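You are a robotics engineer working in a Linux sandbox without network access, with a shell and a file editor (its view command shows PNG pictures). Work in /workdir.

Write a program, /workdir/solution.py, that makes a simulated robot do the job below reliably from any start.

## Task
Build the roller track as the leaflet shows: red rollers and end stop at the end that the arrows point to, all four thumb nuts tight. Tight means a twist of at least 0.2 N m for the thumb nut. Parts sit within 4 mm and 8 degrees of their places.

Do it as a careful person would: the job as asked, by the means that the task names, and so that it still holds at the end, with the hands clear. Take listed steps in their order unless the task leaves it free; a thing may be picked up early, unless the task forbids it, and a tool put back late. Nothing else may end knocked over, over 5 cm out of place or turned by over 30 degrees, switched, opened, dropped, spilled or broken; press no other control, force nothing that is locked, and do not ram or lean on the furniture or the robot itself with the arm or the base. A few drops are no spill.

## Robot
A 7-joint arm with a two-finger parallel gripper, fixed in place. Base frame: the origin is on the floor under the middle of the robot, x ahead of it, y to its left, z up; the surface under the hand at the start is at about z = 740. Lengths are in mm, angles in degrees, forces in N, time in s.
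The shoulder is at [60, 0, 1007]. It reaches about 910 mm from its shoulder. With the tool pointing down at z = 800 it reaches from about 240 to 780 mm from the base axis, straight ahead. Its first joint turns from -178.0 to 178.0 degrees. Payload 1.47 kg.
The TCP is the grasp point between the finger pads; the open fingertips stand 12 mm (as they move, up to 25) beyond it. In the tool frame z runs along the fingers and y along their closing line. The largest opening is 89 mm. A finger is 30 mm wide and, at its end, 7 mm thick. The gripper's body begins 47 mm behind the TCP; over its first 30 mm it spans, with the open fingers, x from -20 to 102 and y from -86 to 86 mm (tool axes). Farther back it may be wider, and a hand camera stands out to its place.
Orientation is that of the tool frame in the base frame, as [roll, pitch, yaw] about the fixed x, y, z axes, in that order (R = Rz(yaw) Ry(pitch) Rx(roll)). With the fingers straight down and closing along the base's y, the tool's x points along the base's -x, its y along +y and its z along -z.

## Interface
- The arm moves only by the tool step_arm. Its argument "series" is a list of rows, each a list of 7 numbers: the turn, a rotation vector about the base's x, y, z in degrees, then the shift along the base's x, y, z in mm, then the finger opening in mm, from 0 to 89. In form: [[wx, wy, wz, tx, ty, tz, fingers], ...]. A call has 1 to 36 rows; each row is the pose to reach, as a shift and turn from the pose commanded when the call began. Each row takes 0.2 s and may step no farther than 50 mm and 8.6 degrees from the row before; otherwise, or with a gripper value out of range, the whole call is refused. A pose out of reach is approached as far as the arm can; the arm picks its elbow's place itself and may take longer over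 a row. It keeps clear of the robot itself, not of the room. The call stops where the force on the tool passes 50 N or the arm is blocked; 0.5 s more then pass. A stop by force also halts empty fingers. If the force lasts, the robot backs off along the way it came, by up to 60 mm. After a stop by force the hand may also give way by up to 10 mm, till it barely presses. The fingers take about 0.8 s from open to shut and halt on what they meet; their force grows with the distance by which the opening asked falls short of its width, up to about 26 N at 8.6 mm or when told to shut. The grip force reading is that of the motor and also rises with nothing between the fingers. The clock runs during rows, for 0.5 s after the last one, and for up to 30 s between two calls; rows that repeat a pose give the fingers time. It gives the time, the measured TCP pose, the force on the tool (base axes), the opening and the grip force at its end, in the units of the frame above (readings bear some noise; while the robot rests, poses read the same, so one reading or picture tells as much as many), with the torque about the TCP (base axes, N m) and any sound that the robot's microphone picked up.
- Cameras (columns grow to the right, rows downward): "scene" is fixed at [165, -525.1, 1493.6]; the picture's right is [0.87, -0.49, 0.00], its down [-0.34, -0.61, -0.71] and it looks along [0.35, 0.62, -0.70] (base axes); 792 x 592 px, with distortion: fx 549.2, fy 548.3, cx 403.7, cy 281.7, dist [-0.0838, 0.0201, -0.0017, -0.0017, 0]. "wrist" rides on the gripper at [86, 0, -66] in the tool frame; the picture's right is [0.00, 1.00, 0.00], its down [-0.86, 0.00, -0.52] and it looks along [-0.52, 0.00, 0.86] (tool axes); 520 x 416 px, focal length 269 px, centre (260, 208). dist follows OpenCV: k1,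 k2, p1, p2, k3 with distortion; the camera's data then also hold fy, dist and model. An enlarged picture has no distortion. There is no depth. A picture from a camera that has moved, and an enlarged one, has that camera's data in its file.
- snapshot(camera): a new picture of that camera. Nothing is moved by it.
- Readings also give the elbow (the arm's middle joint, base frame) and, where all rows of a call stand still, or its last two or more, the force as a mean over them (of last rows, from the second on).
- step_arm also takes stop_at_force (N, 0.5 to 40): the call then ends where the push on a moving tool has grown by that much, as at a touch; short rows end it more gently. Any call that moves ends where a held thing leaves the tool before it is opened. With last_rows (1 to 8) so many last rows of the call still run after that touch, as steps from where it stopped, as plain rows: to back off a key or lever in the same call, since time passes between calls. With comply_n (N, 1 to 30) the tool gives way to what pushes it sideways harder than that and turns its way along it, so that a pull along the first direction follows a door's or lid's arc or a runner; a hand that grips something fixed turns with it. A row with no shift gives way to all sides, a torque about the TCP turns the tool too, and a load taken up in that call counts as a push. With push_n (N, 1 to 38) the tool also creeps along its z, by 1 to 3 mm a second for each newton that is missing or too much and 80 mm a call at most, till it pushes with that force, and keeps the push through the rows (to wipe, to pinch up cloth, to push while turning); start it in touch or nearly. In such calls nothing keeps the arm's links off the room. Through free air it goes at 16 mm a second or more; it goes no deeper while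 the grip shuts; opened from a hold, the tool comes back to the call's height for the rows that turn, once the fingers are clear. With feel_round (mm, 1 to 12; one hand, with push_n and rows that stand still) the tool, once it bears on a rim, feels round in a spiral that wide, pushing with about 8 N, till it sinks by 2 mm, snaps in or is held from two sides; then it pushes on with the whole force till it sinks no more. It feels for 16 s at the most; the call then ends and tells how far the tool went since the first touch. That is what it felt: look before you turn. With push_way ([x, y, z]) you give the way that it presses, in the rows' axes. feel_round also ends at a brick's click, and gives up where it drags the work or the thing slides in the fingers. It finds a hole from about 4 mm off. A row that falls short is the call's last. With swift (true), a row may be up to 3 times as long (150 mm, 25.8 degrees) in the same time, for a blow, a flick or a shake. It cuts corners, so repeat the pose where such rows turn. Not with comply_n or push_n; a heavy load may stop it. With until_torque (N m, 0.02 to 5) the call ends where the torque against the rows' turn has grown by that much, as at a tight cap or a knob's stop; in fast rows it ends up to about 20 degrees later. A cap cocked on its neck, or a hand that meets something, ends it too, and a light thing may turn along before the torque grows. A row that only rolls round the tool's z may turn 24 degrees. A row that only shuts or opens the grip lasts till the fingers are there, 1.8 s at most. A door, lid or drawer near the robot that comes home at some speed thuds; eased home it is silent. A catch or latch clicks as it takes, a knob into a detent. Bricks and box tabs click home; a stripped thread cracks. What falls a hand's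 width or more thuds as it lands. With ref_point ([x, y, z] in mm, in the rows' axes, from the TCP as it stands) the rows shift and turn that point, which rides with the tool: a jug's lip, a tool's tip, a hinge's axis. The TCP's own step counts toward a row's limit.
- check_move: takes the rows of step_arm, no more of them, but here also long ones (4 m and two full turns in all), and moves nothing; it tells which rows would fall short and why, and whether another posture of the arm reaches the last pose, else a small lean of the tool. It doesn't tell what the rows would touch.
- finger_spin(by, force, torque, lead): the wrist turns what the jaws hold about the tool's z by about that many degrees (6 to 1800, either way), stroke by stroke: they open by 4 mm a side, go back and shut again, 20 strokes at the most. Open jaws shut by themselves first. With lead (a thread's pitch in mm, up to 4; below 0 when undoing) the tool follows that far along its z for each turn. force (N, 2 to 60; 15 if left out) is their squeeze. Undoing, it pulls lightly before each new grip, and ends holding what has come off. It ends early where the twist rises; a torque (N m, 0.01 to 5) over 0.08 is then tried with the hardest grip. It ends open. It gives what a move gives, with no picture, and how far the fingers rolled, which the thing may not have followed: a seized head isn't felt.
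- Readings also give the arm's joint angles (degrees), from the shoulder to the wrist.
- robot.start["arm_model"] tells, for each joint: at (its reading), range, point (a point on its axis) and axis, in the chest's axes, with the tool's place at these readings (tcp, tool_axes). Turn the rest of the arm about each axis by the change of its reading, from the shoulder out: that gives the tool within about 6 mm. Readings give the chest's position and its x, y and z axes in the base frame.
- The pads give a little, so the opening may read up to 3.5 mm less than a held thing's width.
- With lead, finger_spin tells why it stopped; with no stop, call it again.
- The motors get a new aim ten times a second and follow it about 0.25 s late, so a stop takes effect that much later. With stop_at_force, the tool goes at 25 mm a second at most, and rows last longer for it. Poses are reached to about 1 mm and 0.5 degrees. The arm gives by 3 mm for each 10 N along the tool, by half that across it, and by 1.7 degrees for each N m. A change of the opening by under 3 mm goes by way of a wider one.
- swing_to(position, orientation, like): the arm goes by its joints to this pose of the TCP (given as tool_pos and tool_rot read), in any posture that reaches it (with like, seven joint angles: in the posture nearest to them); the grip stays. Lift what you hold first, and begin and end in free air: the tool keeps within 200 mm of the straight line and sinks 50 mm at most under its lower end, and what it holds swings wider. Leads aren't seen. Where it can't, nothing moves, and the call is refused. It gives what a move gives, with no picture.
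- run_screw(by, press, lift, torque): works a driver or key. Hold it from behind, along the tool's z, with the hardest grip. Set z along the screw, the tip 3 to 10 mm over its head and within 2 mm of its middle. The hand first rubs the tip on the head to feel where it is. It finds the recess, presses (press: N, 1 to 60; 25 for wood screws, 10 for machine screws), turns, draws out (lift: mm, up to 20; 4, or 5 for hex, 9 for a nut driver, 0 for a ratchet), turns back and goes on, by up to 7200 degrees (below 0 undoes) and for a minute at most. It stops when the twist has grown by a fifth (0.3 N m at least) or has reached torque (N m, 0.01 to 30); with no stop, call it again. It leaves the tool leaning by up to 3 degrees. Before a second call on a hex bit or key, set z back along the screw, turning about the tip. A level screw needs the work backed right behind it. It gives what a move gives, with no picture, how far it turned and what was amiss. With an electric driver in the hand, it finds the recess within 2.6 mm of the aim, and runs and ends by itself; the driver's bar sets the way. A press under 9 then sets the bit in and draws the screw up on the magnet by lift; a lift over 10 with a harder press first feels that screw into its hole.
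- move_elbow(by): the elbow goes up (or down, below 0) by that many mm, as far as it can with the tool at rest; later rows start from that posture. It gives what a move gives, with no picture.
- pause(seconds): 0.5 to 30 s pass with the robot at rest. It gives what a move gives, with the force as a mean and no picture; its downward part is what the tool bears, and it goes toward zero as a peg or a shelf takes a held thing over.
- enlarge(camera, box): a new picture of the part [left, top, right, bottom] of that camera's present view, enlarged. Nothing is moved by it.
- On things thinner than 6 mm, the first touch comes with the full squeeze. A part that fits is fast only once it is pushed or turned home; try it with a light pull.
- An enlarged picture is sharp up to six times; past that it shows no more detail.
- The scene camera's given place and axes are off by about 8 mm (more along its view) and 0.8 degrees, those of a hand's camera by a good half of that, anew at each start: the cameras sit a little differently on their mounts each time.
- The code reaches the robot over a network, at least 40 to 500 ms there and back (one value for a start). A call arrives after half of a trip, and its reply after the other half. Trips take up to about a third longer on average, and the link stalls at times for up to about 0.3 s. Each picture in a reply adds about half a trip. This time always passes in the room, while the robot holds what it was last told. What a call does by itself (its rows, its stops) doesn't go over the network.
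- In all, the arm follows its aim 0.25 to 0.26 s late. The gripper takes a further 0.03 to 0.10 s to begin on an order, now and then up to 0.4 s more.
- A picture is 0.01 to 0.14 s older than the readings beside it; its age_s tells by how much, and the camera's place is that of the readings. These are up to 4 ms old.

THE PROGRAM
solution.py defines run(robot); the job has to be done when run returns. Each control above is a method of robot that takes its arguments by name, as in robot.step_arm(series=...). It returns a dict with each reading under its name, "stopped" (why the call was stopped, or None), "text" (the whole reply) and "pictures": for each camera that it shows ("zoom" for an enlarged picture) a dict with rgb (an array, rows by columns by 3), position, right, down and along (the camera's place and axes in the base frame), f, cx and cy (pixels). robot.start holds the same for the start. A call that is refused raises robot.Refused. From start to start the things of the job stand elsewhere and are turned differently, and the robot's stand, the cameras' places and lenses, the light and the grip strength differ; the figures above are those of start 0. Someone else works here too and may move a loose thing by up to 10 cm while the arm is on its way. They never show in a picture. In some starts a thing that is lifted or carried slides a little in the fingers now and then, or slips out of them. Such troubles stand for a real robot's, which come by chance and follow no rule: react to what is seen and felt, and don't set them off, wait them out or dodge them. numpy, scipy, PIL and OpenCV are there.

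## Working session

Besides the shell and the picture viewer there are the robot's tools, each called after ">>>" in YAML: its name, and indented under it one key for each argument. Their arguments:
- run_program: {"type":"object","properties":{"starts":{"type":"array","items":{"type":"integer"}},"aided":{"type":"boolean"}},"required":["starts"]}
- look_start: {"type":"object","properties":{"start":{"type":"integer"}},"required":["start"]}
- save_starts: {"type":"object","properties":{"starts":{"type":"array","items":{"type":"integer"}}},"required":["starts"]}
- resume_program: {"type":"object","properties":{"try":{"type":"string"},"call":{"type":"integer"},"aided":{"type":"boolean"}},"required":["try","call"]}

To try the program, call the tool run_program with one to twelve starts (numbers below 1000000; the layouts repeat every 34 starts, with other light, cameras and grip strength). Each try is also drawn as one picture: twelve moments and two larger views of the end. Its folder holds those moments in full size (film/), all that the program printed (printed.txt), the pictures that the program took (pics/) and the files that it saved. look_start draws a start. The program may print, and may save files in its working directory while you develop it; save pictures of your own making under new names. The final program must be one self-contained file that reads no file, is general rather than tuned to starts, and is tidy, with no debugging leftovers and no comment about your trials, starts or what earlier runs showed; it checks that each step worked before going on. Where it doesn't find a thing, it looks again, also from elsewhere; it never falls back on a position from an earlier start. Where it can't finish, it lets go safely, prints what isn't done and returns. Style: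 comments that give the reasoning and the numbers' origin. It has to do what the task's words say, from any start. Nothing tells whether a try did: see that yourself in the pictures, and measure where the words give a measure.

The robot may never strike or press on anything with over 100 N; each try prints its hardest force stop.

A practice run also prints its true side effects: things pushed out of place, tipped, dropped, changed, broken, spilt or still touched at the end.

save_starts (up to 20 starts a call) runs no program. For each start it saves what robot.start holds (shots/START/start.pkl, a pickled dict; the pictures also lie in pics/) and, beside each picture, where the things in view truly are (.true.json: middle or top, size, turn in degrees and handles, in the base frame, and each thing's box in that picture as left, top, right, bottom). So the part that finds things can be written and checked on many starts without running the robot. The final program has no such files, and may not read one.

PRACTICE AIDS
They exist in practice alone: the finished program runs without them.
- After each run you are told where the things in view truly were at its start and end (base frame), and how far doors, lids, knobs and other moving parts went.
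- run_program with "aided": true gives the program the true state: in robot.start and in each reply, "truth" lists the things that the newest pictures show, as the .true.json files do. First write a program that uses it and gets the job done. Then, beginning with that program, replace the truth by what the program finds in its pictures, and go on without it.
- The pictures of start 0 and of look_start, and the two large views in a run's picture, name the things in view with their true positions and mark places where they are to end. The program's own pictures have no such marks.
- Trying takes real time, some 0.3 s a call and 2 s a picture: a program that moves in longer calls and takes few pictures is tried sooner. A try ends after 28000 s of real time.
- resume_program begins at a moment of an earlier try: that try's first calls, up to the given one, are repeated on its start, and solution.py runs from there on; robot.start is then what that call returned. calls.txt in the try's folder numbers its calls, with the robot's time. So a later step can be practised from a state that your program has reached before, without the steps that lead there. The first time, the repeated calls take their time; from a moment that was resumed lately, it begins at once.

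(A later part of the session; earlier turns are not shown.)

```bash
cd /workdir && cat src/p7_job.py
```

```text
# For each part: the width between the pads, how high over its origin the fingertips go, and how far
# over its seat it first meets its stud, peg or notch.
WIDTH = {RAIL: 18, BAR: 18, PLAIN: 22, BRAKE: 22, NUT: 26, STOP: 24, BRIDGE: 28, SENSOR: 24}
TIP = {RAIL: 9, BAR: 4.5, PLAIN: -4.5, BRAKE: -4.5, NUT: 4, STOP: 3.5, BRIDGE: 36, SENSOR: 14}
ENTRY = {RAIL: 55, BAR: 25, PLAIN: 12, BRAKE: 12, NUT: 9, STOP: 11, BRIDGE: 11, SENSOR: 10}
STROKE, THREAD_PITCH = 140, 1.25
PLAY = 0.6  # of a stud in its hole, to each side
STEPS = ((RAIL,), ROLLERS, (BAR,), (NUT,), (BRIDGE,), (SENSOR,), (STOP,))


def grasps(shape):
    """Tool poses in the part's frame with their costs: upright and in the middle is best."""
    offsets = (0, -12, 12, -25, 25) if shape in (RAIL, BAR) else (0,) if shape in ROUND else (0, -10, 10)
    yaws = range(0, 360, 15) if shape in ROUND else (0, 180)
    rolls = (0, *range(-40, 0, 5), *range(5, 41, 5)) if shape in ROLLERS else (0,)
    pitches = (0,) if shape is NUT else (0, -4, 4, -8, 8, -14, 14, -20, 20)
    for offset, yaw, roll, pitch in itertools.product(offsets, yaws, rolls, pitches):
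        tip = TIP[shape] + 12 * abs(np.sin(np.radians(pitch))) * (shape not in ROLLERS) + abs(roll) / 30
        lean = flat(offset, 0, 0, yaw) @ frame(turn=(roll, 0, 0)) @ frame((0, 0, tip), (0, pitch, 0))
        yield abs(offset) / 4 + abs(roll) / 3 + abs(pitch), lean @ DOWN @ frame((0, 0, -fingertip(WIDTH[shape])))


def in_hand(shape, pose):
    """A part's pose in the tool's frame, with the turn that a round part doesn't show taken out."""
    axes = pose[:3, :3].copy()
    if shape in ROLLERS:
        axes[:, 1] = np.cross((0, 0, -1), axes[:, 0])
        axes[:, 2] = np.cross(axes[:, 0], axes[:, 1])
    elif shape in ROUND:
        axes[:, 1] = np.cross(axes[:, 2], (1, 0, 0))
        axes[:, 0] = np.cross(axes[:, 1], axes[:, 2])
    pose = pose.copy()
    pose[1, 3] = 0
    pose[:3, :3] = axes / np.linalg.norm(axes, axis=0)
    return pose


class Job(Righting):
    def seatings(self, held, seat, but=None):
        """The seat, turned in each way that the part fits it and the hand can bring it; roomiest first."""
        ways = []
        for yaw in range(0, 360, 15) if held.shape in ROUND else (0, 180):
            turned = seat @ flat(0, 0, 0, yaw)
            tool = self.base @ turned @ inv(held.pose)
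            if all(self.arm.kinematics.posture(raised(tool, up), 34) is not None for up in (0, ENTRY[held.shape] + 6)):
                room = self.room(tool, WIDTH[held.shape] + 5, but=but, enough=3)
                # A nut starts with the wrist wound back, so that one stroke takes it onto the thread.
                wanted = -STROKE if held.shape is NUT else self.arm.twist(self.arm.aim)
                if room > 0.5:
                    ways.append((abs(self.arm.twist(tool) - wanted) / 200 - room, turned))
        return [turned for _, turned in sorted(ways, key=lambda way: way[0])]

    def plan_grasp(self, part, seat):
        """The cheapest grasp that is in reach and clear of the neighbours, here and at the seat."""
        shape, best = part.shape, None
        turn = lambda grasp: abs(self.arm.twist(part.pose @ grasp) - self.arm.twist(self.arm.aim)) / 200
        for cost, grasp in sorted(((cost + turn(grasp), grasp) for cost, grasp in grasps(shape)), key=lambda g: g[0]):
            if best and cost >= best[0]:
                break
            tool = part.pose @ grasp
            if self.spurned(tool) or any(self.arm.kinematics.posture(raised(tool, up), 36) is None for up in (0, 30)):
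                continue
            # The gap left between the fingers and the part counts as room, too.
            room, opening = max((min(spare / 2, self.room(tool, WIDTH[shape] + spare, but=part, enough=6) + 0.5), WIDTH[shape] + spare)
                                for spare in (12, 8, 5))
            cost += 4 * (4 - min(room, 4))
            if room > 1 and (not best or cost < best[0]) and self.seatings(Part(shape, in_hand(shape, inv(grasp))), seat, part):
                best = cost, grasp, opening
        log("grasp", *((best[0], best[2], best[1][:3, 3], turn_of(best[1] @ DOWN)) if best else ("none",)))  #dbg
        return best and best[1:]

    def check(self, part, slack):
        """Measures a loose part anew from where the hand is."""
        views, others = self.look(), self.things(part)
        pose = self.settle(views, part.shape, part.pose, others, slack)
        edges, colour, seen = judge(views, part.shape, pose, others)
        log("check", part.shape.name, edges, colour, seen, "moved", (inv(part.pose) @ pose)[:3, 3], turn_of(inv(part.pose) @ pose), "err", error(part.shape, pose))  #dbg
        keep(views, [(part.shape, pose)])  #dbg
        # The part was here a moment ago, so good edges may make up for poor colour, and the reverse.
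        if not (convincing(part.shape, edges, colour) or edges + 0.3 * colour > 0.68) or gap(pose, part.pose)[0] > 7:
            self.loose.remove(part)
            raise Trouble(f"the {part.shape.name} is not where it was")
        part.pose = pose

    def grip(self, part, grasp, opening, width, back):
        """Comes in along the tool, with a last look from so many mm short, and shuts the fingers."""
        arm = self.arm
        arm.opening = opening
        self.failed.append(part.pose @ grasp)
        if not arm.move(part.pose @ grasp @ frame((0, 0, -back)), 20, stop_at_force=6):
            raise Trouble(f"stopped over the {part.shape.name}")
        self.check(part, 0.3)
        self.loose.remove(part)
        if not arm.move(part.pose @ grasp, 5, stop_at_force=6):
            raise Trouble("the fingers met something")
        arm.fingers(0)
        self.held, self.width, self.origin = Part(part.shape, inv(arm.pose) @ part.pose), width, arm.aim
        if not self.holding():
            self.held = None
            raise Trouble(f"missed the {part.shape.name}")
        self.failed.pop()

    def holding(self):
        # The pads give, so the opening reads up to 3.5 mm under the width.
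        return -4.5 < self.arm.width - self.width < 2

    def lift(self):
        if not self.arm.move(raised(self.arm.aim, 16), 8):
            raise Trouble("stopped on the way up")

    def pick(self, part, seat):
        """Takes hold of an upright part so that it can be seated; tells whether there is such a grasp."""
        shape, plan = part.shape, self.plan_grasp(part, seat)
        if plan:
            self.travel(part.pose @ plan[0])
            self.check(part, 1.0)
            plan = self.plan_grasp(part, seat)
        if plan:
            self.grip(part, *plan, WIDTH[shape], shape.high[2] - TIP[shape] + 6)
            self.held.pose = in_hand(shape, self.held.pose)
        return bool(plan)

    def lay_out(self, part, least):
        """Sets an awkward part down in the open, nearer to upright; tells whether there is a way to."""
        shape, homeless = part.shape, collections.Counter()
        for spin, pinch, opening in self.plan_pinch(part, least):
            # Many pinches differ by a hair; two of a kind show whether there is a spot for that kind.
            kind = shape, pinch.width, abs(pinch.roll)
            if homeless[kind] < 2:
                goal = self.open_spot(part, pinch)
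                if goal is not None:
                    break
                homeless[kind] += 1
            if homeless.total() > 20:
                return False
        else:
            return False
        self.tried[kind] += 1
        part.pose = part.pose @ spin
        self.travel(part.pose @ pinch.grasp @ frame((0, 0, -30)))
        self.grip(part, pinch.grasp, opening, pinch.width, 30)
        self.lift()
        self.travel(goal)
        self.set_down(goal)
        self.find_again(shape, (goal @ inv(pinch.grasp))[:3, 3])
        return True

    def drag(self, part):
        """Draws a hemmed-in part clear with the shut fingertips; tells whether they can get on its top."""
        arm, plan = self.arm, self.plan_drag(part)
        if not plan:
            return False
        tool, shift = plan
        self.travel(tool)
        self.loose.remove(part)
        arm.opening = 0
        if arm.move(raised(tool, 6), 15, stop_at_force=5) and not arm.move(raised(tool, -5), 1, stop_at_force=3):
            arm.rows([np.r_[0, 0, 0, shift] * share for share in np.linspace(-0.5, 1, 16).clip(0)], push_n=8)
        log("drag", shift, arm.reading["force"])  #dbg
        self.stand_clear()
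        self.find_again(part.shape, part.pose[:3, 3] + shift)
        return True

    def find_again(self, shape, spot):
        pose = self.examine(shape, spot)
        if pose is None:
            raise Trouble(f"the {shape.name} is not where it was left")
        self.loose.append(Part(shape, pose))

    def set_down(self, tool):
        """Lowers the held part till it bears, lets go, and draws back."""
        arm = self.arm
        if arm.move(raised(tool, 8), 15, stop_at_force=4):
            arm.move(raised(tool, -6), 1, stop_at_force=3)
        log("set down", arm.pose[2, 3] - tool[2, 3], arm.width)  #dbg
        self.held = None
        # Where one finger is under the part, the hand rises by as much as opening lowers that finger.
        # It then draws back level, so that the upper pad rolls the part on over its edge.
        slant = abs(arm.aim[2, 1])
        arm.opening = arm.width + 3.5
        arm.rows([(0, 0, 0, 0, 0, 1.5 * slant)])
        if slant > 0.5:
            back = arm.aim[:3, 2] * (-1, -1, 0)
            arm.move(frame(12 * back / np.linalg.norm(back)) @ arm.aim, 2)
        arm.move(arm.aim @ frame((0, 0, -30)), 6)
        self.stand_clear()

    def stand_clear(self):
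        arm = self.arm
        arm.move(raised(arm.aim, max(0, TABLE + 110 - self.lowest(arm.aim))), 15)
        arm.fingers(89)

    def measure(self, slack):
        """Measures the held part and the track in one picture, so that the camera's errors cancel."""
        views, held = self.look(), self.held
        tool, shape = views[0].tool, held.shape
        pose = tool @ held.pose
        if not self.holding():
            raise Trouble(f"the {shape.name} has slipped out")
        # One picture can't tell a small part's shift along the line of sight. It can only have slid
        # downward, while a long one may also have swung about the pads.
        long = shape not in ROUND
        freedom = (1.5, 0.5, 1, 0.3 * (shape not in ROLLERS), 2, 0.7) if long else (0.4, 0.5, 0.3, 0, 0, 0)
        starts = [pose] + [search(views, shape, pose, (x * long, 0, z, 0, pitch * long, 0), step=1)
                           for x, z, pitch in ((4, 3, 2), (12, 10, 8))[:1 + slack]]
        fits = [refine(views, shape, start, freedom, reaches=(1.5, 1, 0.7, 0.5)) for start in starts]
        scores = [edge_score(views, shape, fit) - 0.05 * (i > 0) for i, fit in enumerate(fits)]
        pose = fits[int(np.argmax(scores))]
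        base = self.fit_track(views, [(shape, pose)])
        track = edge_score(views, self.track(), base, [(shape, pose)])
        log("measure", judge(views, shape, pose), "slid", (inv(tool @ held.pose) @ pose)[:3, 3], turn_of(inv(tool @ held.pose) @ pose), "base", track, (inv(self.base) @ base)[:3, 3], turn_of(inv(self.base) @ base)[2], "err", error(shape, pose))  #dbg
        keep(views, [(shape, pose)] + [(s, base @ p) for s, p in self.track()])  #dbg
        if track < 0.4:
            raise Trouble("the track is not where it was")
        held.pose = inv(tool) @ pose
        return base

    def offer(self, seat, aside):
        """Brings the held part just over its seat; returns the tool's pose for it seated."""
        arm, held = self.arm, self.held
        seat = next(iter(self.seatings(held, seat)), None)
        if seat is None:
            raise Trouble(f"the {held.shape.name} can't be seated as it is held")
        self.travel(self.base @ seat @ inv(held.pose))
        for slack in (1, 0, 0, 0):
            base = self.measure(slack)
            self.base = flat(*base[:2, 3], self.base[2, 3], yaw_of(base))
            seated = base @ seat @ frame((aside, 0, 0)) @ inv(held.pose)
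            hover = raised(seated, ENTRY[held.shape] + 4)
            distance, angle = gap(arm.aim, hover)
            if not arm.move(hover, 10, stop_at_force=5):
                raise Trouble("met something over the seat")
            if distance < 1.5 and angle < 0.6:
                break
        return seat, seated

    def lower(self, seated, entry):
        """Lowers the part till it bears; tells how far over its seat it stopped."""
        depths = np.r_[2:11:2, np.arange(15, entry, 5), np.arange(max(12, entry), entry + 9, 2)]
        self.arm.rows([(0, 0, 0, 0, 0, -depth) for depth in depths], stop_at_force=5)
        short = self.arm.pose[2, 3] - seated[2, 3]
        log("lower", short, self.arm.reading["force"], self.arm.reading["moment"], (inv(seated) @ self.arm.pose)[:3, 3])  #dbg
        return short

    def sweep(self):
        """The range of the wrist's roll, about its present one, in which the hand clears everything."""
        arm, ends = self.arm, []
        now = arm.twist(arm.aim)
        for way in (-1, 1):
            end = now
            while way * end < STROKE - 5 and self.room(arm.aim @ flat(0, 0, 0, end + 10 * way - now), 34, enough=5) >= 5:
                end += 10 * way
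            ends.append(end)
        return ends

    def start_thread(self):
        """Turns the nut onto its stud under a light push, and tries it with a light pull."""
        arm = self.arm
        axis = flat(*(arm.aim @ self.held.pose)[:3, 3])
        by = np.clip(self.sweep()[1] - arm.twist(arm.aim), 0, 170)
        arm.move(raised(arm.aim, -0.8))
        arm.move(axis @ flat(0, 0, -THREAD_PITCH * by / 360, -by) @ inv(axis) @ arm.aim, until_torque=0.2)
        level = arm.pose[2, 3]
        caught = not arm.move(raised(arm.aim, 8), 0.7, stop_at_force=4)
        log("thread", by, caught, arm.pose[2, 3] - level)  #dbg
        return caught

    def tighten(self, seat):
        arm = self.arm
        stud = (self.base @ seat)[:2, 3]
        first, last = self.sweep()
        level = arm.aim[2, 3]
        bottom = self.base[2, 3] + BAR_TOP + TIP[NUT] + fingertip(WIDTH[NUT])

        def regrip(centred):
            if not centred:
                arm.fingers(34)
                arm.move(flat(*stud, max(level, bottom), yaw_of(arm.aim)) @ DOWN)
            arm.regrip(first - arm.twist(arm.aim), arm.aim[2, 3] - max(level, bottom), 34)
            if abs(arm.width - WIDTH[NUT]) > 3:
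                raise Trouble("the nut is gone")

        turned = 0
        while turned < 3300:
            regrip(turned > 0)
            free = arm.roll(last - first, until_torque=0.15)
            turned += arm.twist(arm.aim) - first
            level -= THREAD_PITCH * (arm.twist(arm.aim) - first) / 360
            if not free:
                break
        log("run down", turned, first, last, level - bottom)  #dbg
        for wanted in (0.27, 0.27, 0.24, 0.24, 0.22, 0.22):
            regrip(False)
            arm.roll(min(90, last - first - 40), 5)
            log("held twist", arm.reading["moment"])  #dbg
            arm.regrip(0, 0, 34)
            felt = not arm.roll(45, 1.5, until_torque=float(np.clip(wanted - arm.reading["moment"][2], 0.1, 0.5)))
            log("twist", wanted, felt, arm.reading["moment"], arm.reading["grasp_force"])  #dbg
            if felt:
                return
        raise Trouble("the nut is not tight")

    def insert(self, seat):
        """Seats the held part, or starts it on its thread; returns the seat as the part is turned in it."""
        arm, shape = self.arm, self.held.shape
        # Two pegs leave a window of about 1 mm along the part, so later goes aim a little to each side.
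        for aside in (0, 0, 0.8, -0.8, 0, 0):
            turned, seated = self.offer(seat, aside)
            short = self.lower(seated, ENTRY[shape])
            if shape is SENSOR and short > 2.5 and self.holding():
                arm.feel_in()
                short = arm.pose[2, 3] - seated[2, 3]
                log("felt", short, (inv(seated) @ arm.pose)[:3, 3])  #dbg
            home = self.holding() and (self.start_thread() if shape is NUT else short < 2.5)
            if not self.holding():
                raise Trouble(f"the {shape.name} has slipped out")
            if home:
                return turned
            if shape is not NUT:
                arm.move(raised(arm.aim, ENTRY[shape] + 5 - short), 8)
        raise Trouble(f"the {shape.name} does not go in")

    def studs_in_reach(self, shift, stretch):
        studs = apply(self.base, grid((-STUD_X, STUD_X), (-STUD_Y, STUD_Y), [BAR_TOP + 45])) + shift
        return all(self.arm.kinematics.posture(frame(stud) @ DOWN, stretch) is not None for stud in studs)

    def haul(self):
        """Draws the base nearer by the held rail, till each stud is under the upright hand."""
        arm = self.arm
        toward = arm.kinematics.shoulder[:2] - self.base[:2, 3]
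        bearing = np.degrees(np.arctan2(toward[1], toward[0]))
        options = []
        # Nothing may end more than 50 mm from its place.
        for by, off in itertools.product(range(4, 41, 4), (0, -20, 20, -40, 40)):
            way = flat(0, 0, 0, bearing + off)[:3, 0]
            room = min(clearance(BASE, frame(by * way) @ self.base, part.shape, part.pose, 8) for part in self.loose)
            options.append((by - 3 * room + 100 * (not self.studs_in_reach(by * way, 42)) + abs(off) / 20, by, way))
        _, by, way = min(options, key=lambda option: option[0])
        aim, start, gone = arm.aim, arm.pose[:3, 3], 0
        # The base slides at about 20 N, under which the arm gives by 12 mm; so the way gone is measured.
        # The play in the holes and the hand's tilt take up 2 mm of it.
        for _ in range(14):
            if gone > by - 1 or not arm.move(frame(min(by - gone, 6) * way) @ arm.aim, 2, stop_at_force=30):
                break
            gone = max(0, (arm.pose[:3, 3] - start) @ way - 2)
        arm.move(frame(gone * way) @ aim, 3)
        log("haul", by, way, gone, arm.pose[:3, 3] - start, arm.reading["force"])  #dbg
        self.base = frame(gone * way) @ self.base

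    def put(self, seat, threaded):
        """Mounts the held part, lets go, and sees that it sits."""
        arm, shape = self.arm, self.held.shape
        if not threaded:
            self.lift()
            seat = self.insert(seat)
        # The bars' play on the studs would spread their pegs by up to 2.5 mm, more than the bridge and
        # the stop take. Pressed against the studs the same way, the two bars lie parallel.
        side = -np.sign(self.base[:2, 1] @ self.base[:2, 3])
        if shape is BAR:
            arm.move(frame(3.5 * side * self.base[:3, 1]) @ arm.aim, 3, stop_at_force=15)
            log("shove", arm.reading["force"])  #dbg
        hauled = shape is RAIL and not self.studs_in_reach(0, 37)
        if hauled:
            self.haul()
        self.held = None
        if shape is NUT and not DEV.get("quick"):  #dbg
            self.tighten(seat)  #dbg
        elif shape is NUT:  #dbg
            seat = raised(seat, 6)  #dbg
        #fin if shape is NUT:
        #fin     self.tighten(seat)
        arm.fingers(WIDTH[shape] + (8 if shape in ROUND else 5))
        arm.move(raised(arm.aim, 45), 15)
        views, mine = self.look(), [(shape, self.base @ seat)]
        base = search(views, self.track(), self.base, (4, 4, 0, 0, 0, 1.5), mine) if hauled else self.base
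        base = refine(views, self.track(), base, (2, 2, 0.5, 0, 0, 0.8), mine, reaches=(3, 2, 1.5, 1, 0.7))
        log("base crept", (inv(self.base) @ base)[:3, 3], yaw_of(inv(self.base) @ base), edge_score(views, self.track(), base, mine), error(BASE, base))  #dbg
        self.base = flat(*base[:2, 3], self.base[2, 3], yaw_of(base))
        part = self.sits(views, shape, seat)
        keep(views, [(shape, base @ seat)] + self.placed(base))  #dbg
        if not part:
            raise Trouble(f"the {shape.name} does not sit right")
        if shape is BAR:
            log("bar", part.pose[:3, 3], yaw_of(part.pose), side)  #dbg
            part.pose = frame((0, side * PLAY, 0)) @ seat
        self.mounted.append(part)

    def seats(self, shape):
        """The free seats for a kind of part, in the base's frame, in the order to fill them."""
        # The far side goes first, while nothing hides it; but the base is hauled by the near rail.
        sides = sorted((-STUD_Y, STUD_Y), key=lambda y: np.linalg.norm(apply(self.base, (0, y, 0))[:2]),
                       reverse=self.studs_in_reach(0, 37))
        if shape in (RAIL, BAR):
            seats = [flat(0, y, PLATE_TOP if shape is RAIL else RAIL_TOP) for y in sides]
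        elif shape in ROLLERS:
            seats = [flat((i - 3.5) * NOTCH_PITCH, 0, AXLE_HEIGHT, 90) for i in (range(6) if shape is PLAIN else (7, 6))]
        elif shape is NUT:
            seats = [flat(x, y, BAR_TOP) for y in sides for x in (-STUD_X, STUD_X)]
        elif shape is SENSOR:
            seats = [flat(*apply(part.pose, (0, 0, 40))) for part in self.mounted if part.shape is BRIDGE]
        else:
            way = 1 if shape is STOP else -1
            a, b = (apply(bar.pose, (way * np.sign(bar.pose[0, 0]) * PEG_X, 0, 0))[:2] for bar in self.mounted if bar.shape is BAR)
            seats = [flat(*(a + b) / 2, BAR_TOP, np.degrees(np.arctan2(*(a - b)[::-1])))]
        return [seat for seat in seats if all(gap(seat, part.seat)[0] > 8 for part in self.mounted)]

    def due(self):
        """The kinds of part that the leaflet's first unfinished step still needs."""
        for step in STEPS:
            shapes = [shape for shape in step if sum(part.shape is shape for part in self.mounted) < COUNTS[shape]]
            if shapes:
                return shapes
        return []

    def mount(self, shapes):
        """Mounts one part of these kinds, or brings one nearer to it."""
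        def awkward(part):
            return tilt_of(part.pose) > 3 or np.abs(apply(inv(self.base), part.pose[:3, 3])[:2] / BASE.high[:2]).max() < 1.1

        # What has fallen may lie in the way of the rest, so it goes first; then the nearest.
        parts = sorted((part for part in self.loose if part.shape in shapes),
                       key=lambda part: (not awkward(part), np.linalg.norm(part.pose[:2, 3])))
        if not parts:
            raise Trouble(f"no {shapes[0].name} is to be found")
        for part in parts:
            shape, place = part.shape, inv(self.base) @ part.pose
            log("=====", len(self.mounted), part.shape.name, DEV["n"], "tilt", tilt_of(part.pose), place[:3, 3]); save_state(self)  #dbg
            seats = self.seats(shape)
            under = [seat for seat in seats if np.linalg.norm((place - seat)[:2, 3]) < 3 and tilt_of(place) < 5]
            if under and shape not in (NUT, BAR) and abs(place[2, 3] - under[0][2, 3]) < 2 and (
                    shape is SENSOR or abs(place[:3, 0] @ under[0][:3, 0]) > 0.998):
                # It has fallen into its seat.
                self.loose.remove(part)
                self.mounted.append(Part(shape, place, under[0]))
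                return
            if tilt_of(part.pose) < (3 if shape in ROUND else 25) and self.pick(part, (under + seats)[0]):
                return self.put((under + seats)[0], shape is NUT and bool(under) and self.start_thread())
            if awkward(part) and (self.lay_out(part, 3) or self.lay_out(part, 1.5)):
                return
        if any(self.lay_out(part, least) for least in (3, 1.5) for part in parts):
            return
        # As a last resort, the part is dragged clear, or the fingers may brush a neighbour; they stop
        # at a few newtons. The two take turns.
        resorts = [self.drag, lambda part: self.lay_out(part, -1.5)]
        self.tried["resorts"] += 1
        if not any(resort(part) for resort in resorts[::1 if self.tried["resorts"] % 3 else -1] for part in parts):
            raise Trouble(f"the {shapes[0].name} can't be taken as it lies")

    def let_go(self):
        """Puts a held part back where it came from, or failing that straight down, and stands clear."""
        arm = self.arm
        goal = None
        if self.held and self.holding():
            try:
                self.travel(self.origin)
                goal = self.origin
            except Trouble:
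                goal = raised(arm.aim, TABLE - self.lowest(arm.aim))
        if goal is not None and self.holding():
            self.set_down(goal)
        else:
            # Opening wide could sweep neighbours aside, so the hand backs out first.
            self.held = None
            if not arm.opening:
                arm.fingers(min(89, arm.width + 4))
            if self.lowest(arm.aim) < TABLE + 70:
                arm.move(arm.aim @ frame((0, 0, -25)), 8)
            self.stand_clear()

    def recover(self):
        near = self.origin[:3, 3] if self.held and self.holding() else self.arm.pose[:3, 3]
        self.let_go()
        self.survey(near, self.due())
        self.inspect()

    def build(self):
        """Works through the leaflet; after any trouble it looks at everything anew."""
        goes, troubled = collections.Counter(), False
        while True:
            goes[len(self.mounted)] += 1
            try:
                if troubled:
                    self.recover()
                troubled = False
                if self.due():
                    self.mount(self.due())
                if not self.due():
                    self.inspect()
                    if not self.due():
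                        return
            except (Trouble, self.robot.Refused) as trouble:
                log("TROUBLE", trouble, DEV["n"]); save_state(self)  #dbg
                goes[len(self.mounted)] += 1
                troubled, reason = True, str(trouble)
            if goes[len(self.mounted)] > 20:
                raise Trouble(reason if troubled else "a part does not come upright")


def run(robot):
    job = Job(robot)
    try:
        job.first_look()
        job.build()
        print("The roller track is built.")
    except (Trouble, robot.Refused) as trouble:
        with contextlib.suppress(Trouble, robot.Refused):
            job.let_go()
        left = {shape.name: count - sum(part.shape is shape for part in job.mounted) for shape, count in COUNTS.items()}
        print(f"Not finished: {trouble}. Not mounted:", ", ".join(f"{count} {name}" for name, count in left.items() if count))
```

```bash
cd /workdir && ls -d runs/029*; for s in 173 8 9 10; do echo "### $s"; grep -n -B12 "^TROUBLE" runs/029_start$s/dev.log | cut -c1-200 | tail -45; done
```

```text
runs/029_start10
runs/029_start173
runs/029_start8
runs/029_start9
### 173
589-   #477 swing  t 866.90 [608.1, 230.6, 974.8] [179.9, 4.0, 119.8] F [0.4, 0.3, -0.5] g 88.50 0.10
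590-  fits [(89, 354, 354, 0.68), (91, 206, 206, 0.52), (89, 355, 355, 0.68), (90, 12, 12, 0.32), (178, 13, 16, 0.32), (89, 355, 355, 0.68), (89, 354, 354, 0.68), (89, 354, 354, 0.68), (91, 206, 206, 
591-examine notched rail [660.   140.   756.92] 4 9771 0.68 0.94 [654.96 139.39 758.33] 88.91 [-0.7 -0.2 -0.4 -0.1 90. ]
592-===== drill 24 479
593-pinch 1.39 33 43 roll -24 -> [0] lean 18.00 [  0.   -24.    22.07]
594-spot [640. 130. 750.] -80.29 lean 48.00 15
595-travel 80 0 [624.09 133.98 847.61] 99.95
596-   #480 swing  t 877.10 [623.9, 133.5, 847.1] [161.9, 0.0, 99.8] F [-0.5, -0.2, -0.6] g 88.50 0.10
597-   #481 step_ [0.0, -0.0, 0.0, 0.0, 0.0, -35.7, 43.0] t 879.60 [622.8, 133.8, 814.3] [162.0, 0.0, 99.9] F [-0.2, 0.9, 0.5] g 42.90 0.10
598-check notched rail 0.64 1.00 0.84 moved [-0.2   0.   -0.04] [-0.   0.1 -0. ] err [-0.6 -0.3  0.4 -0.2 90. ]
599-   #483 step_ [0.0, 0.0, -0.1, 9.2, 1.4, -28.5, 43.0] t 881.90 [633.1, 135.6, 784.5] [162.0, 0.0, 99.9] F [0.5, -0.4, -0.2] g 42.90 0.00
600-   #484 step_ [0.0, 0.0, 0.0, 0.0, 0.0, 0.0, 0.0] t 883.30 [635.0, 136.3, 791.4] [161.3, 0.0, 99.9] F [-0.5, 0.5, 0.3] g 0.00 21.90 stopped in row 1: the held thing left the tool; the commanded po
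601:TROUBLE missed the notched rail 484
### 8
### 9
103-   #44 swing  t 99.80 [634.4, -80.4, 975.1] [179.8, 3.7, 0.0] F [-0.1, 0.2, 0.0] g 88.70 0.10
104-travel 80 0 [477.77  10.46 975.02] 120.00
105-   #47 swing  t 104.00 [478.0, 10.0, 975.5] [179.8, 3.8, 120.2] F [-0.1, 0.3, 0.0] g 88.70 0.10
106-  fits [(89, 384, 384, 0.7), (91, 228, 228, 0.54), (86, 50, 74, 0.42), (86, 40, 58, 0.39), (177, 33, 41, 0.36), (89, 384, 384, 0.7), (89, 384, 384, 0.7), (102, 97, 143, 0.49), (91, 228, 228, 0.54)
107-examine notched rail [530.   -80.   756.92] 4 7203 0.70 0.92 [525.01 -78.09 758.77] 89.08 [ 0.1  0.1  0.   0.1 90. ]
108-===== drill 30 49
109-pinch 0.93 33 43 roll 30 -> [0] lean 15.00 [ 0.   22.55 20.57]
110-spot [ 690. -110.  740.] 88.95 lean 45.00 31
111-travel 80 0 [496.67 -77.66 845.21] -90.86
112-   #50 swing  t 118.40 [496.9, -78.0, 844.8] [-165.0, 0.3, -90.9] F [0.2, 0.3, -0.2] g 88.70 0.10
113-   #51 step_ [-0.0, -0.0, 0.0, 0.0, 0.0, -34.1, 43.0] t 120.90 [497.0, -78.1, 812.1] [-165.0, 0.2, -90.8] F [-0.8, 0.2, -0.7] g 42.70 0.10
114-check notched rail 0.64 1.00 0.86 moved [-10.69   0.11   0.04] [-0.    0.07  0.  ] err [ 0.2 10.8  0.7  0.2 90. ]
115:TROUBLE the notched rail is not where it was 52
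--
155-===== drill 24 73
156-pinch 1.39 33 43 roll 24 -> [0] lean 18.00 [ 0.   24.   22.07]
157-spot [510. -80. 750.] 88.95 lean 48.00 55
158-travel 80 0 [493.69 -77.65 847.61] 89.14
159-   #74 swing  t 167.10 [493.6, -78.1, 846.8] [162.2, -0.1, 89.0] F [0.5, -0.5, -0.5] g 88.40 0.10
160-   #75 step_ [-0.0, 0.0, -0.0, 0.0, 0.0, -35.5, 43.0] t 169.60 [494.2, -76.3, 811.8] [162.0, 0.1, 89.1] F [0.2, 0.6, -0.3] g 42.60 0.20
161-check notched rail 0.65 1.00 0.83 moved [ 0.2  -0.01  0.43] [-0.   -0.02 -0.  ] err [-0.3 -0.1  0.5  0.1 90. ]
162-   #77 step_ [0.0, 0.0, -0.0, 8.8, -0.3, -28.5, 43.0] t 172.10 [501.8, -78.2, 783.6] [162.0, 0.1, 89.0] F [0.4, 0.8, -0.4] g 42.60 0.10
163-   #78 step_ [0.0, 0.0, 0.0, 0.0, 0.0, 0.0, 0.0] t 173.40 [502.0, -77.9, 784.3] [161.8, 0.1, 89.1] F [0.5, -0.5, 0.8] g 31.60 23.70
164-   #79 step_ [-0.0, 0.0, -0.0, 0.0, 0.0, 16.0, 0.0] t 174.80 [502.0, -78.1, 798.9] [162.0, 0.1, 89.1] F [0.7, 0.1, -1.5] g 31.60 23.70
165-travel 80 70 [497.05 -79.76 854.4 ] -91.05
166-   #80 step_ [0.0, 0.0, -0.0, 0.0, 0.0, 54.5, 0.0] t 176.80 [501.1, -77.7, 855.3] [161.9, 0.1, 89.1] F [0.1, 0.8, 0.7] g 0.10 18.50 stopped in row 3: the held thing left the tool; the commanded po
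167:TROUBLE stopped on the way up 80
### 10
242-pinch -1.22 18 28 roll -51 -> [-90] lean 0.00 [ 0.    0.   41.13]
243-spot [660. -20. 750.] 90.04 lean 51.00 19
244-travel 80 0 [639.14 -19.66 832.3 ] -89.98
245-   #172 swing  t 340.90 [639.6, -19.7, 832.5] [179.9, -0.2, -89.9] F [0.3, -0.1, -0.5] g 88.80 0.00
246-   #173 step_ [-0.0, 0.0, -0.0, 0.0, 0.0, -11.2, 28.0] t 342.60 [638.5, -20.8, 820.9] [-179.9, 0.0, -89.9] F [-0.3, 0.0, 0.5] g 27.90 0.10
247-check notched rail 0.69 1.00 0.81 moved [-0.21  0.04  0.11] [ 0.    0.   -0.01] err [ 0.2  0.5 -0.   0.   0. ]
248-   #175 step_ [0.0, -0.0, -0.0, 0.0, 0.2, -29.9, 28.0] t 344.80 [639.2, -20.7, 791.3] [-179.9, 0.0, -89.9] F [0.5, 0.4, -1.0] g 27.90 0.10
249-   #176 step_ [0.0, 0.0, 0.0, 0.0, 0.0, 0.0, 0.0] t 346.00 [639.4, -20.6, 791.4] [-179.9, 0.0, -89.9] F [-0.6, 0.2, -0.2] g 18.00 28.00
250-   #177 step_ [-0.0, 0.0, 0.0, 0.0, 0.0, 16.0, 0.0] t 347.00 [638.1, -20.5, 807.8] [-179.9, 0.0, -89.9] F [-0.2, -0.2, -1.6] g 18.00 27.70
251-travel 100 140 [628.04 -20.02 872.89] 90.04
252-   #178 step_ [-0.0, 0.0, 0.0, 0.0, 0.0, 74.1, 0.0] t 348.90 [638.2, -18.8, 881.8] [-179.9, 0.0, -89.9] F [0.1, 0.5, -2.2] g 18.00 27.40
253-   #179 swing  t 351.90 [525.4, -23.9, 947.0] [178.2, -25.4, -0.1] F [-0.1, -0.4, 0.2] g 0.00 21.60 stopped: the held thing left the tool; the commanded pose is now the measured one
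254:TROUBLE stopped on the way 179
--
384-   #279 swing  t 552.60 [713.7, -18.4, 975.4] [179.9, 3.8, 0.1] F [-0.5, -0.4, 0.3] g 88.00 0.10
385-travel 80 0 [607.77  70.46 975.02] 120.00
386-   #282 swing  t 556.20 [607.5, 70.5, 975.1] [179.9, 3.8, 120.0] F [-0.8, 0.5, 0.7] g 88.00 0.10
387-  fits [(89, 370, 370, 0.68), (91, 225, 225, 0.54), (87, 60, 75, 0.42), (92, 24, 30, 0.35), (177, 30, 38, 0.35), (89, 370, 370, 0.68), (89, 370, 370, 0.68), (91, 225, 225, 0.54), (73, 90, 132, 0.4
388-examine notched rail [660.   -20.   756.92] 4 8384 0.68 0.92 [652.61 -19.26 758.39] 89.01 [ 0.7  0.7 -0.4  0.1 90. ]
389-===== drill 27 284
390-pinch 0.60 32 42 roll 27 -> [0] lean 15.00 [ 0.   24.53 20.84]
391-spot [ 580. -470.  740.] 0.04 lean 48.00 68
392-travel 80 0 [624.01 -19.33 845.21] -89.86
393-   #285 swing  t 569.50 [623.4, -19.4, 845.2] [-164.8, 0.1, -89.8] F [-0.5, -0.4, 1.0] g 88.00 0.10
394-   #286 step_ [-0.0, 0.0, -0.0, 0.0, 0.0, -32.8, 42.0] t 571.80 [624.4, -19.3, 812.4] [-165.2, -0.1, -89.8] F [0.1, 0.3, -0.6] g 41.50 0.00
395-check notched rail 0.60 1.00 0.83 moved [-8.18 -0.13  0.03] [-0.    0.08  0.  ] err [ 0.7  8.9 -0.2  0.2 90. ]
396:TROUBLE the notched rail is not where it was 287
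```

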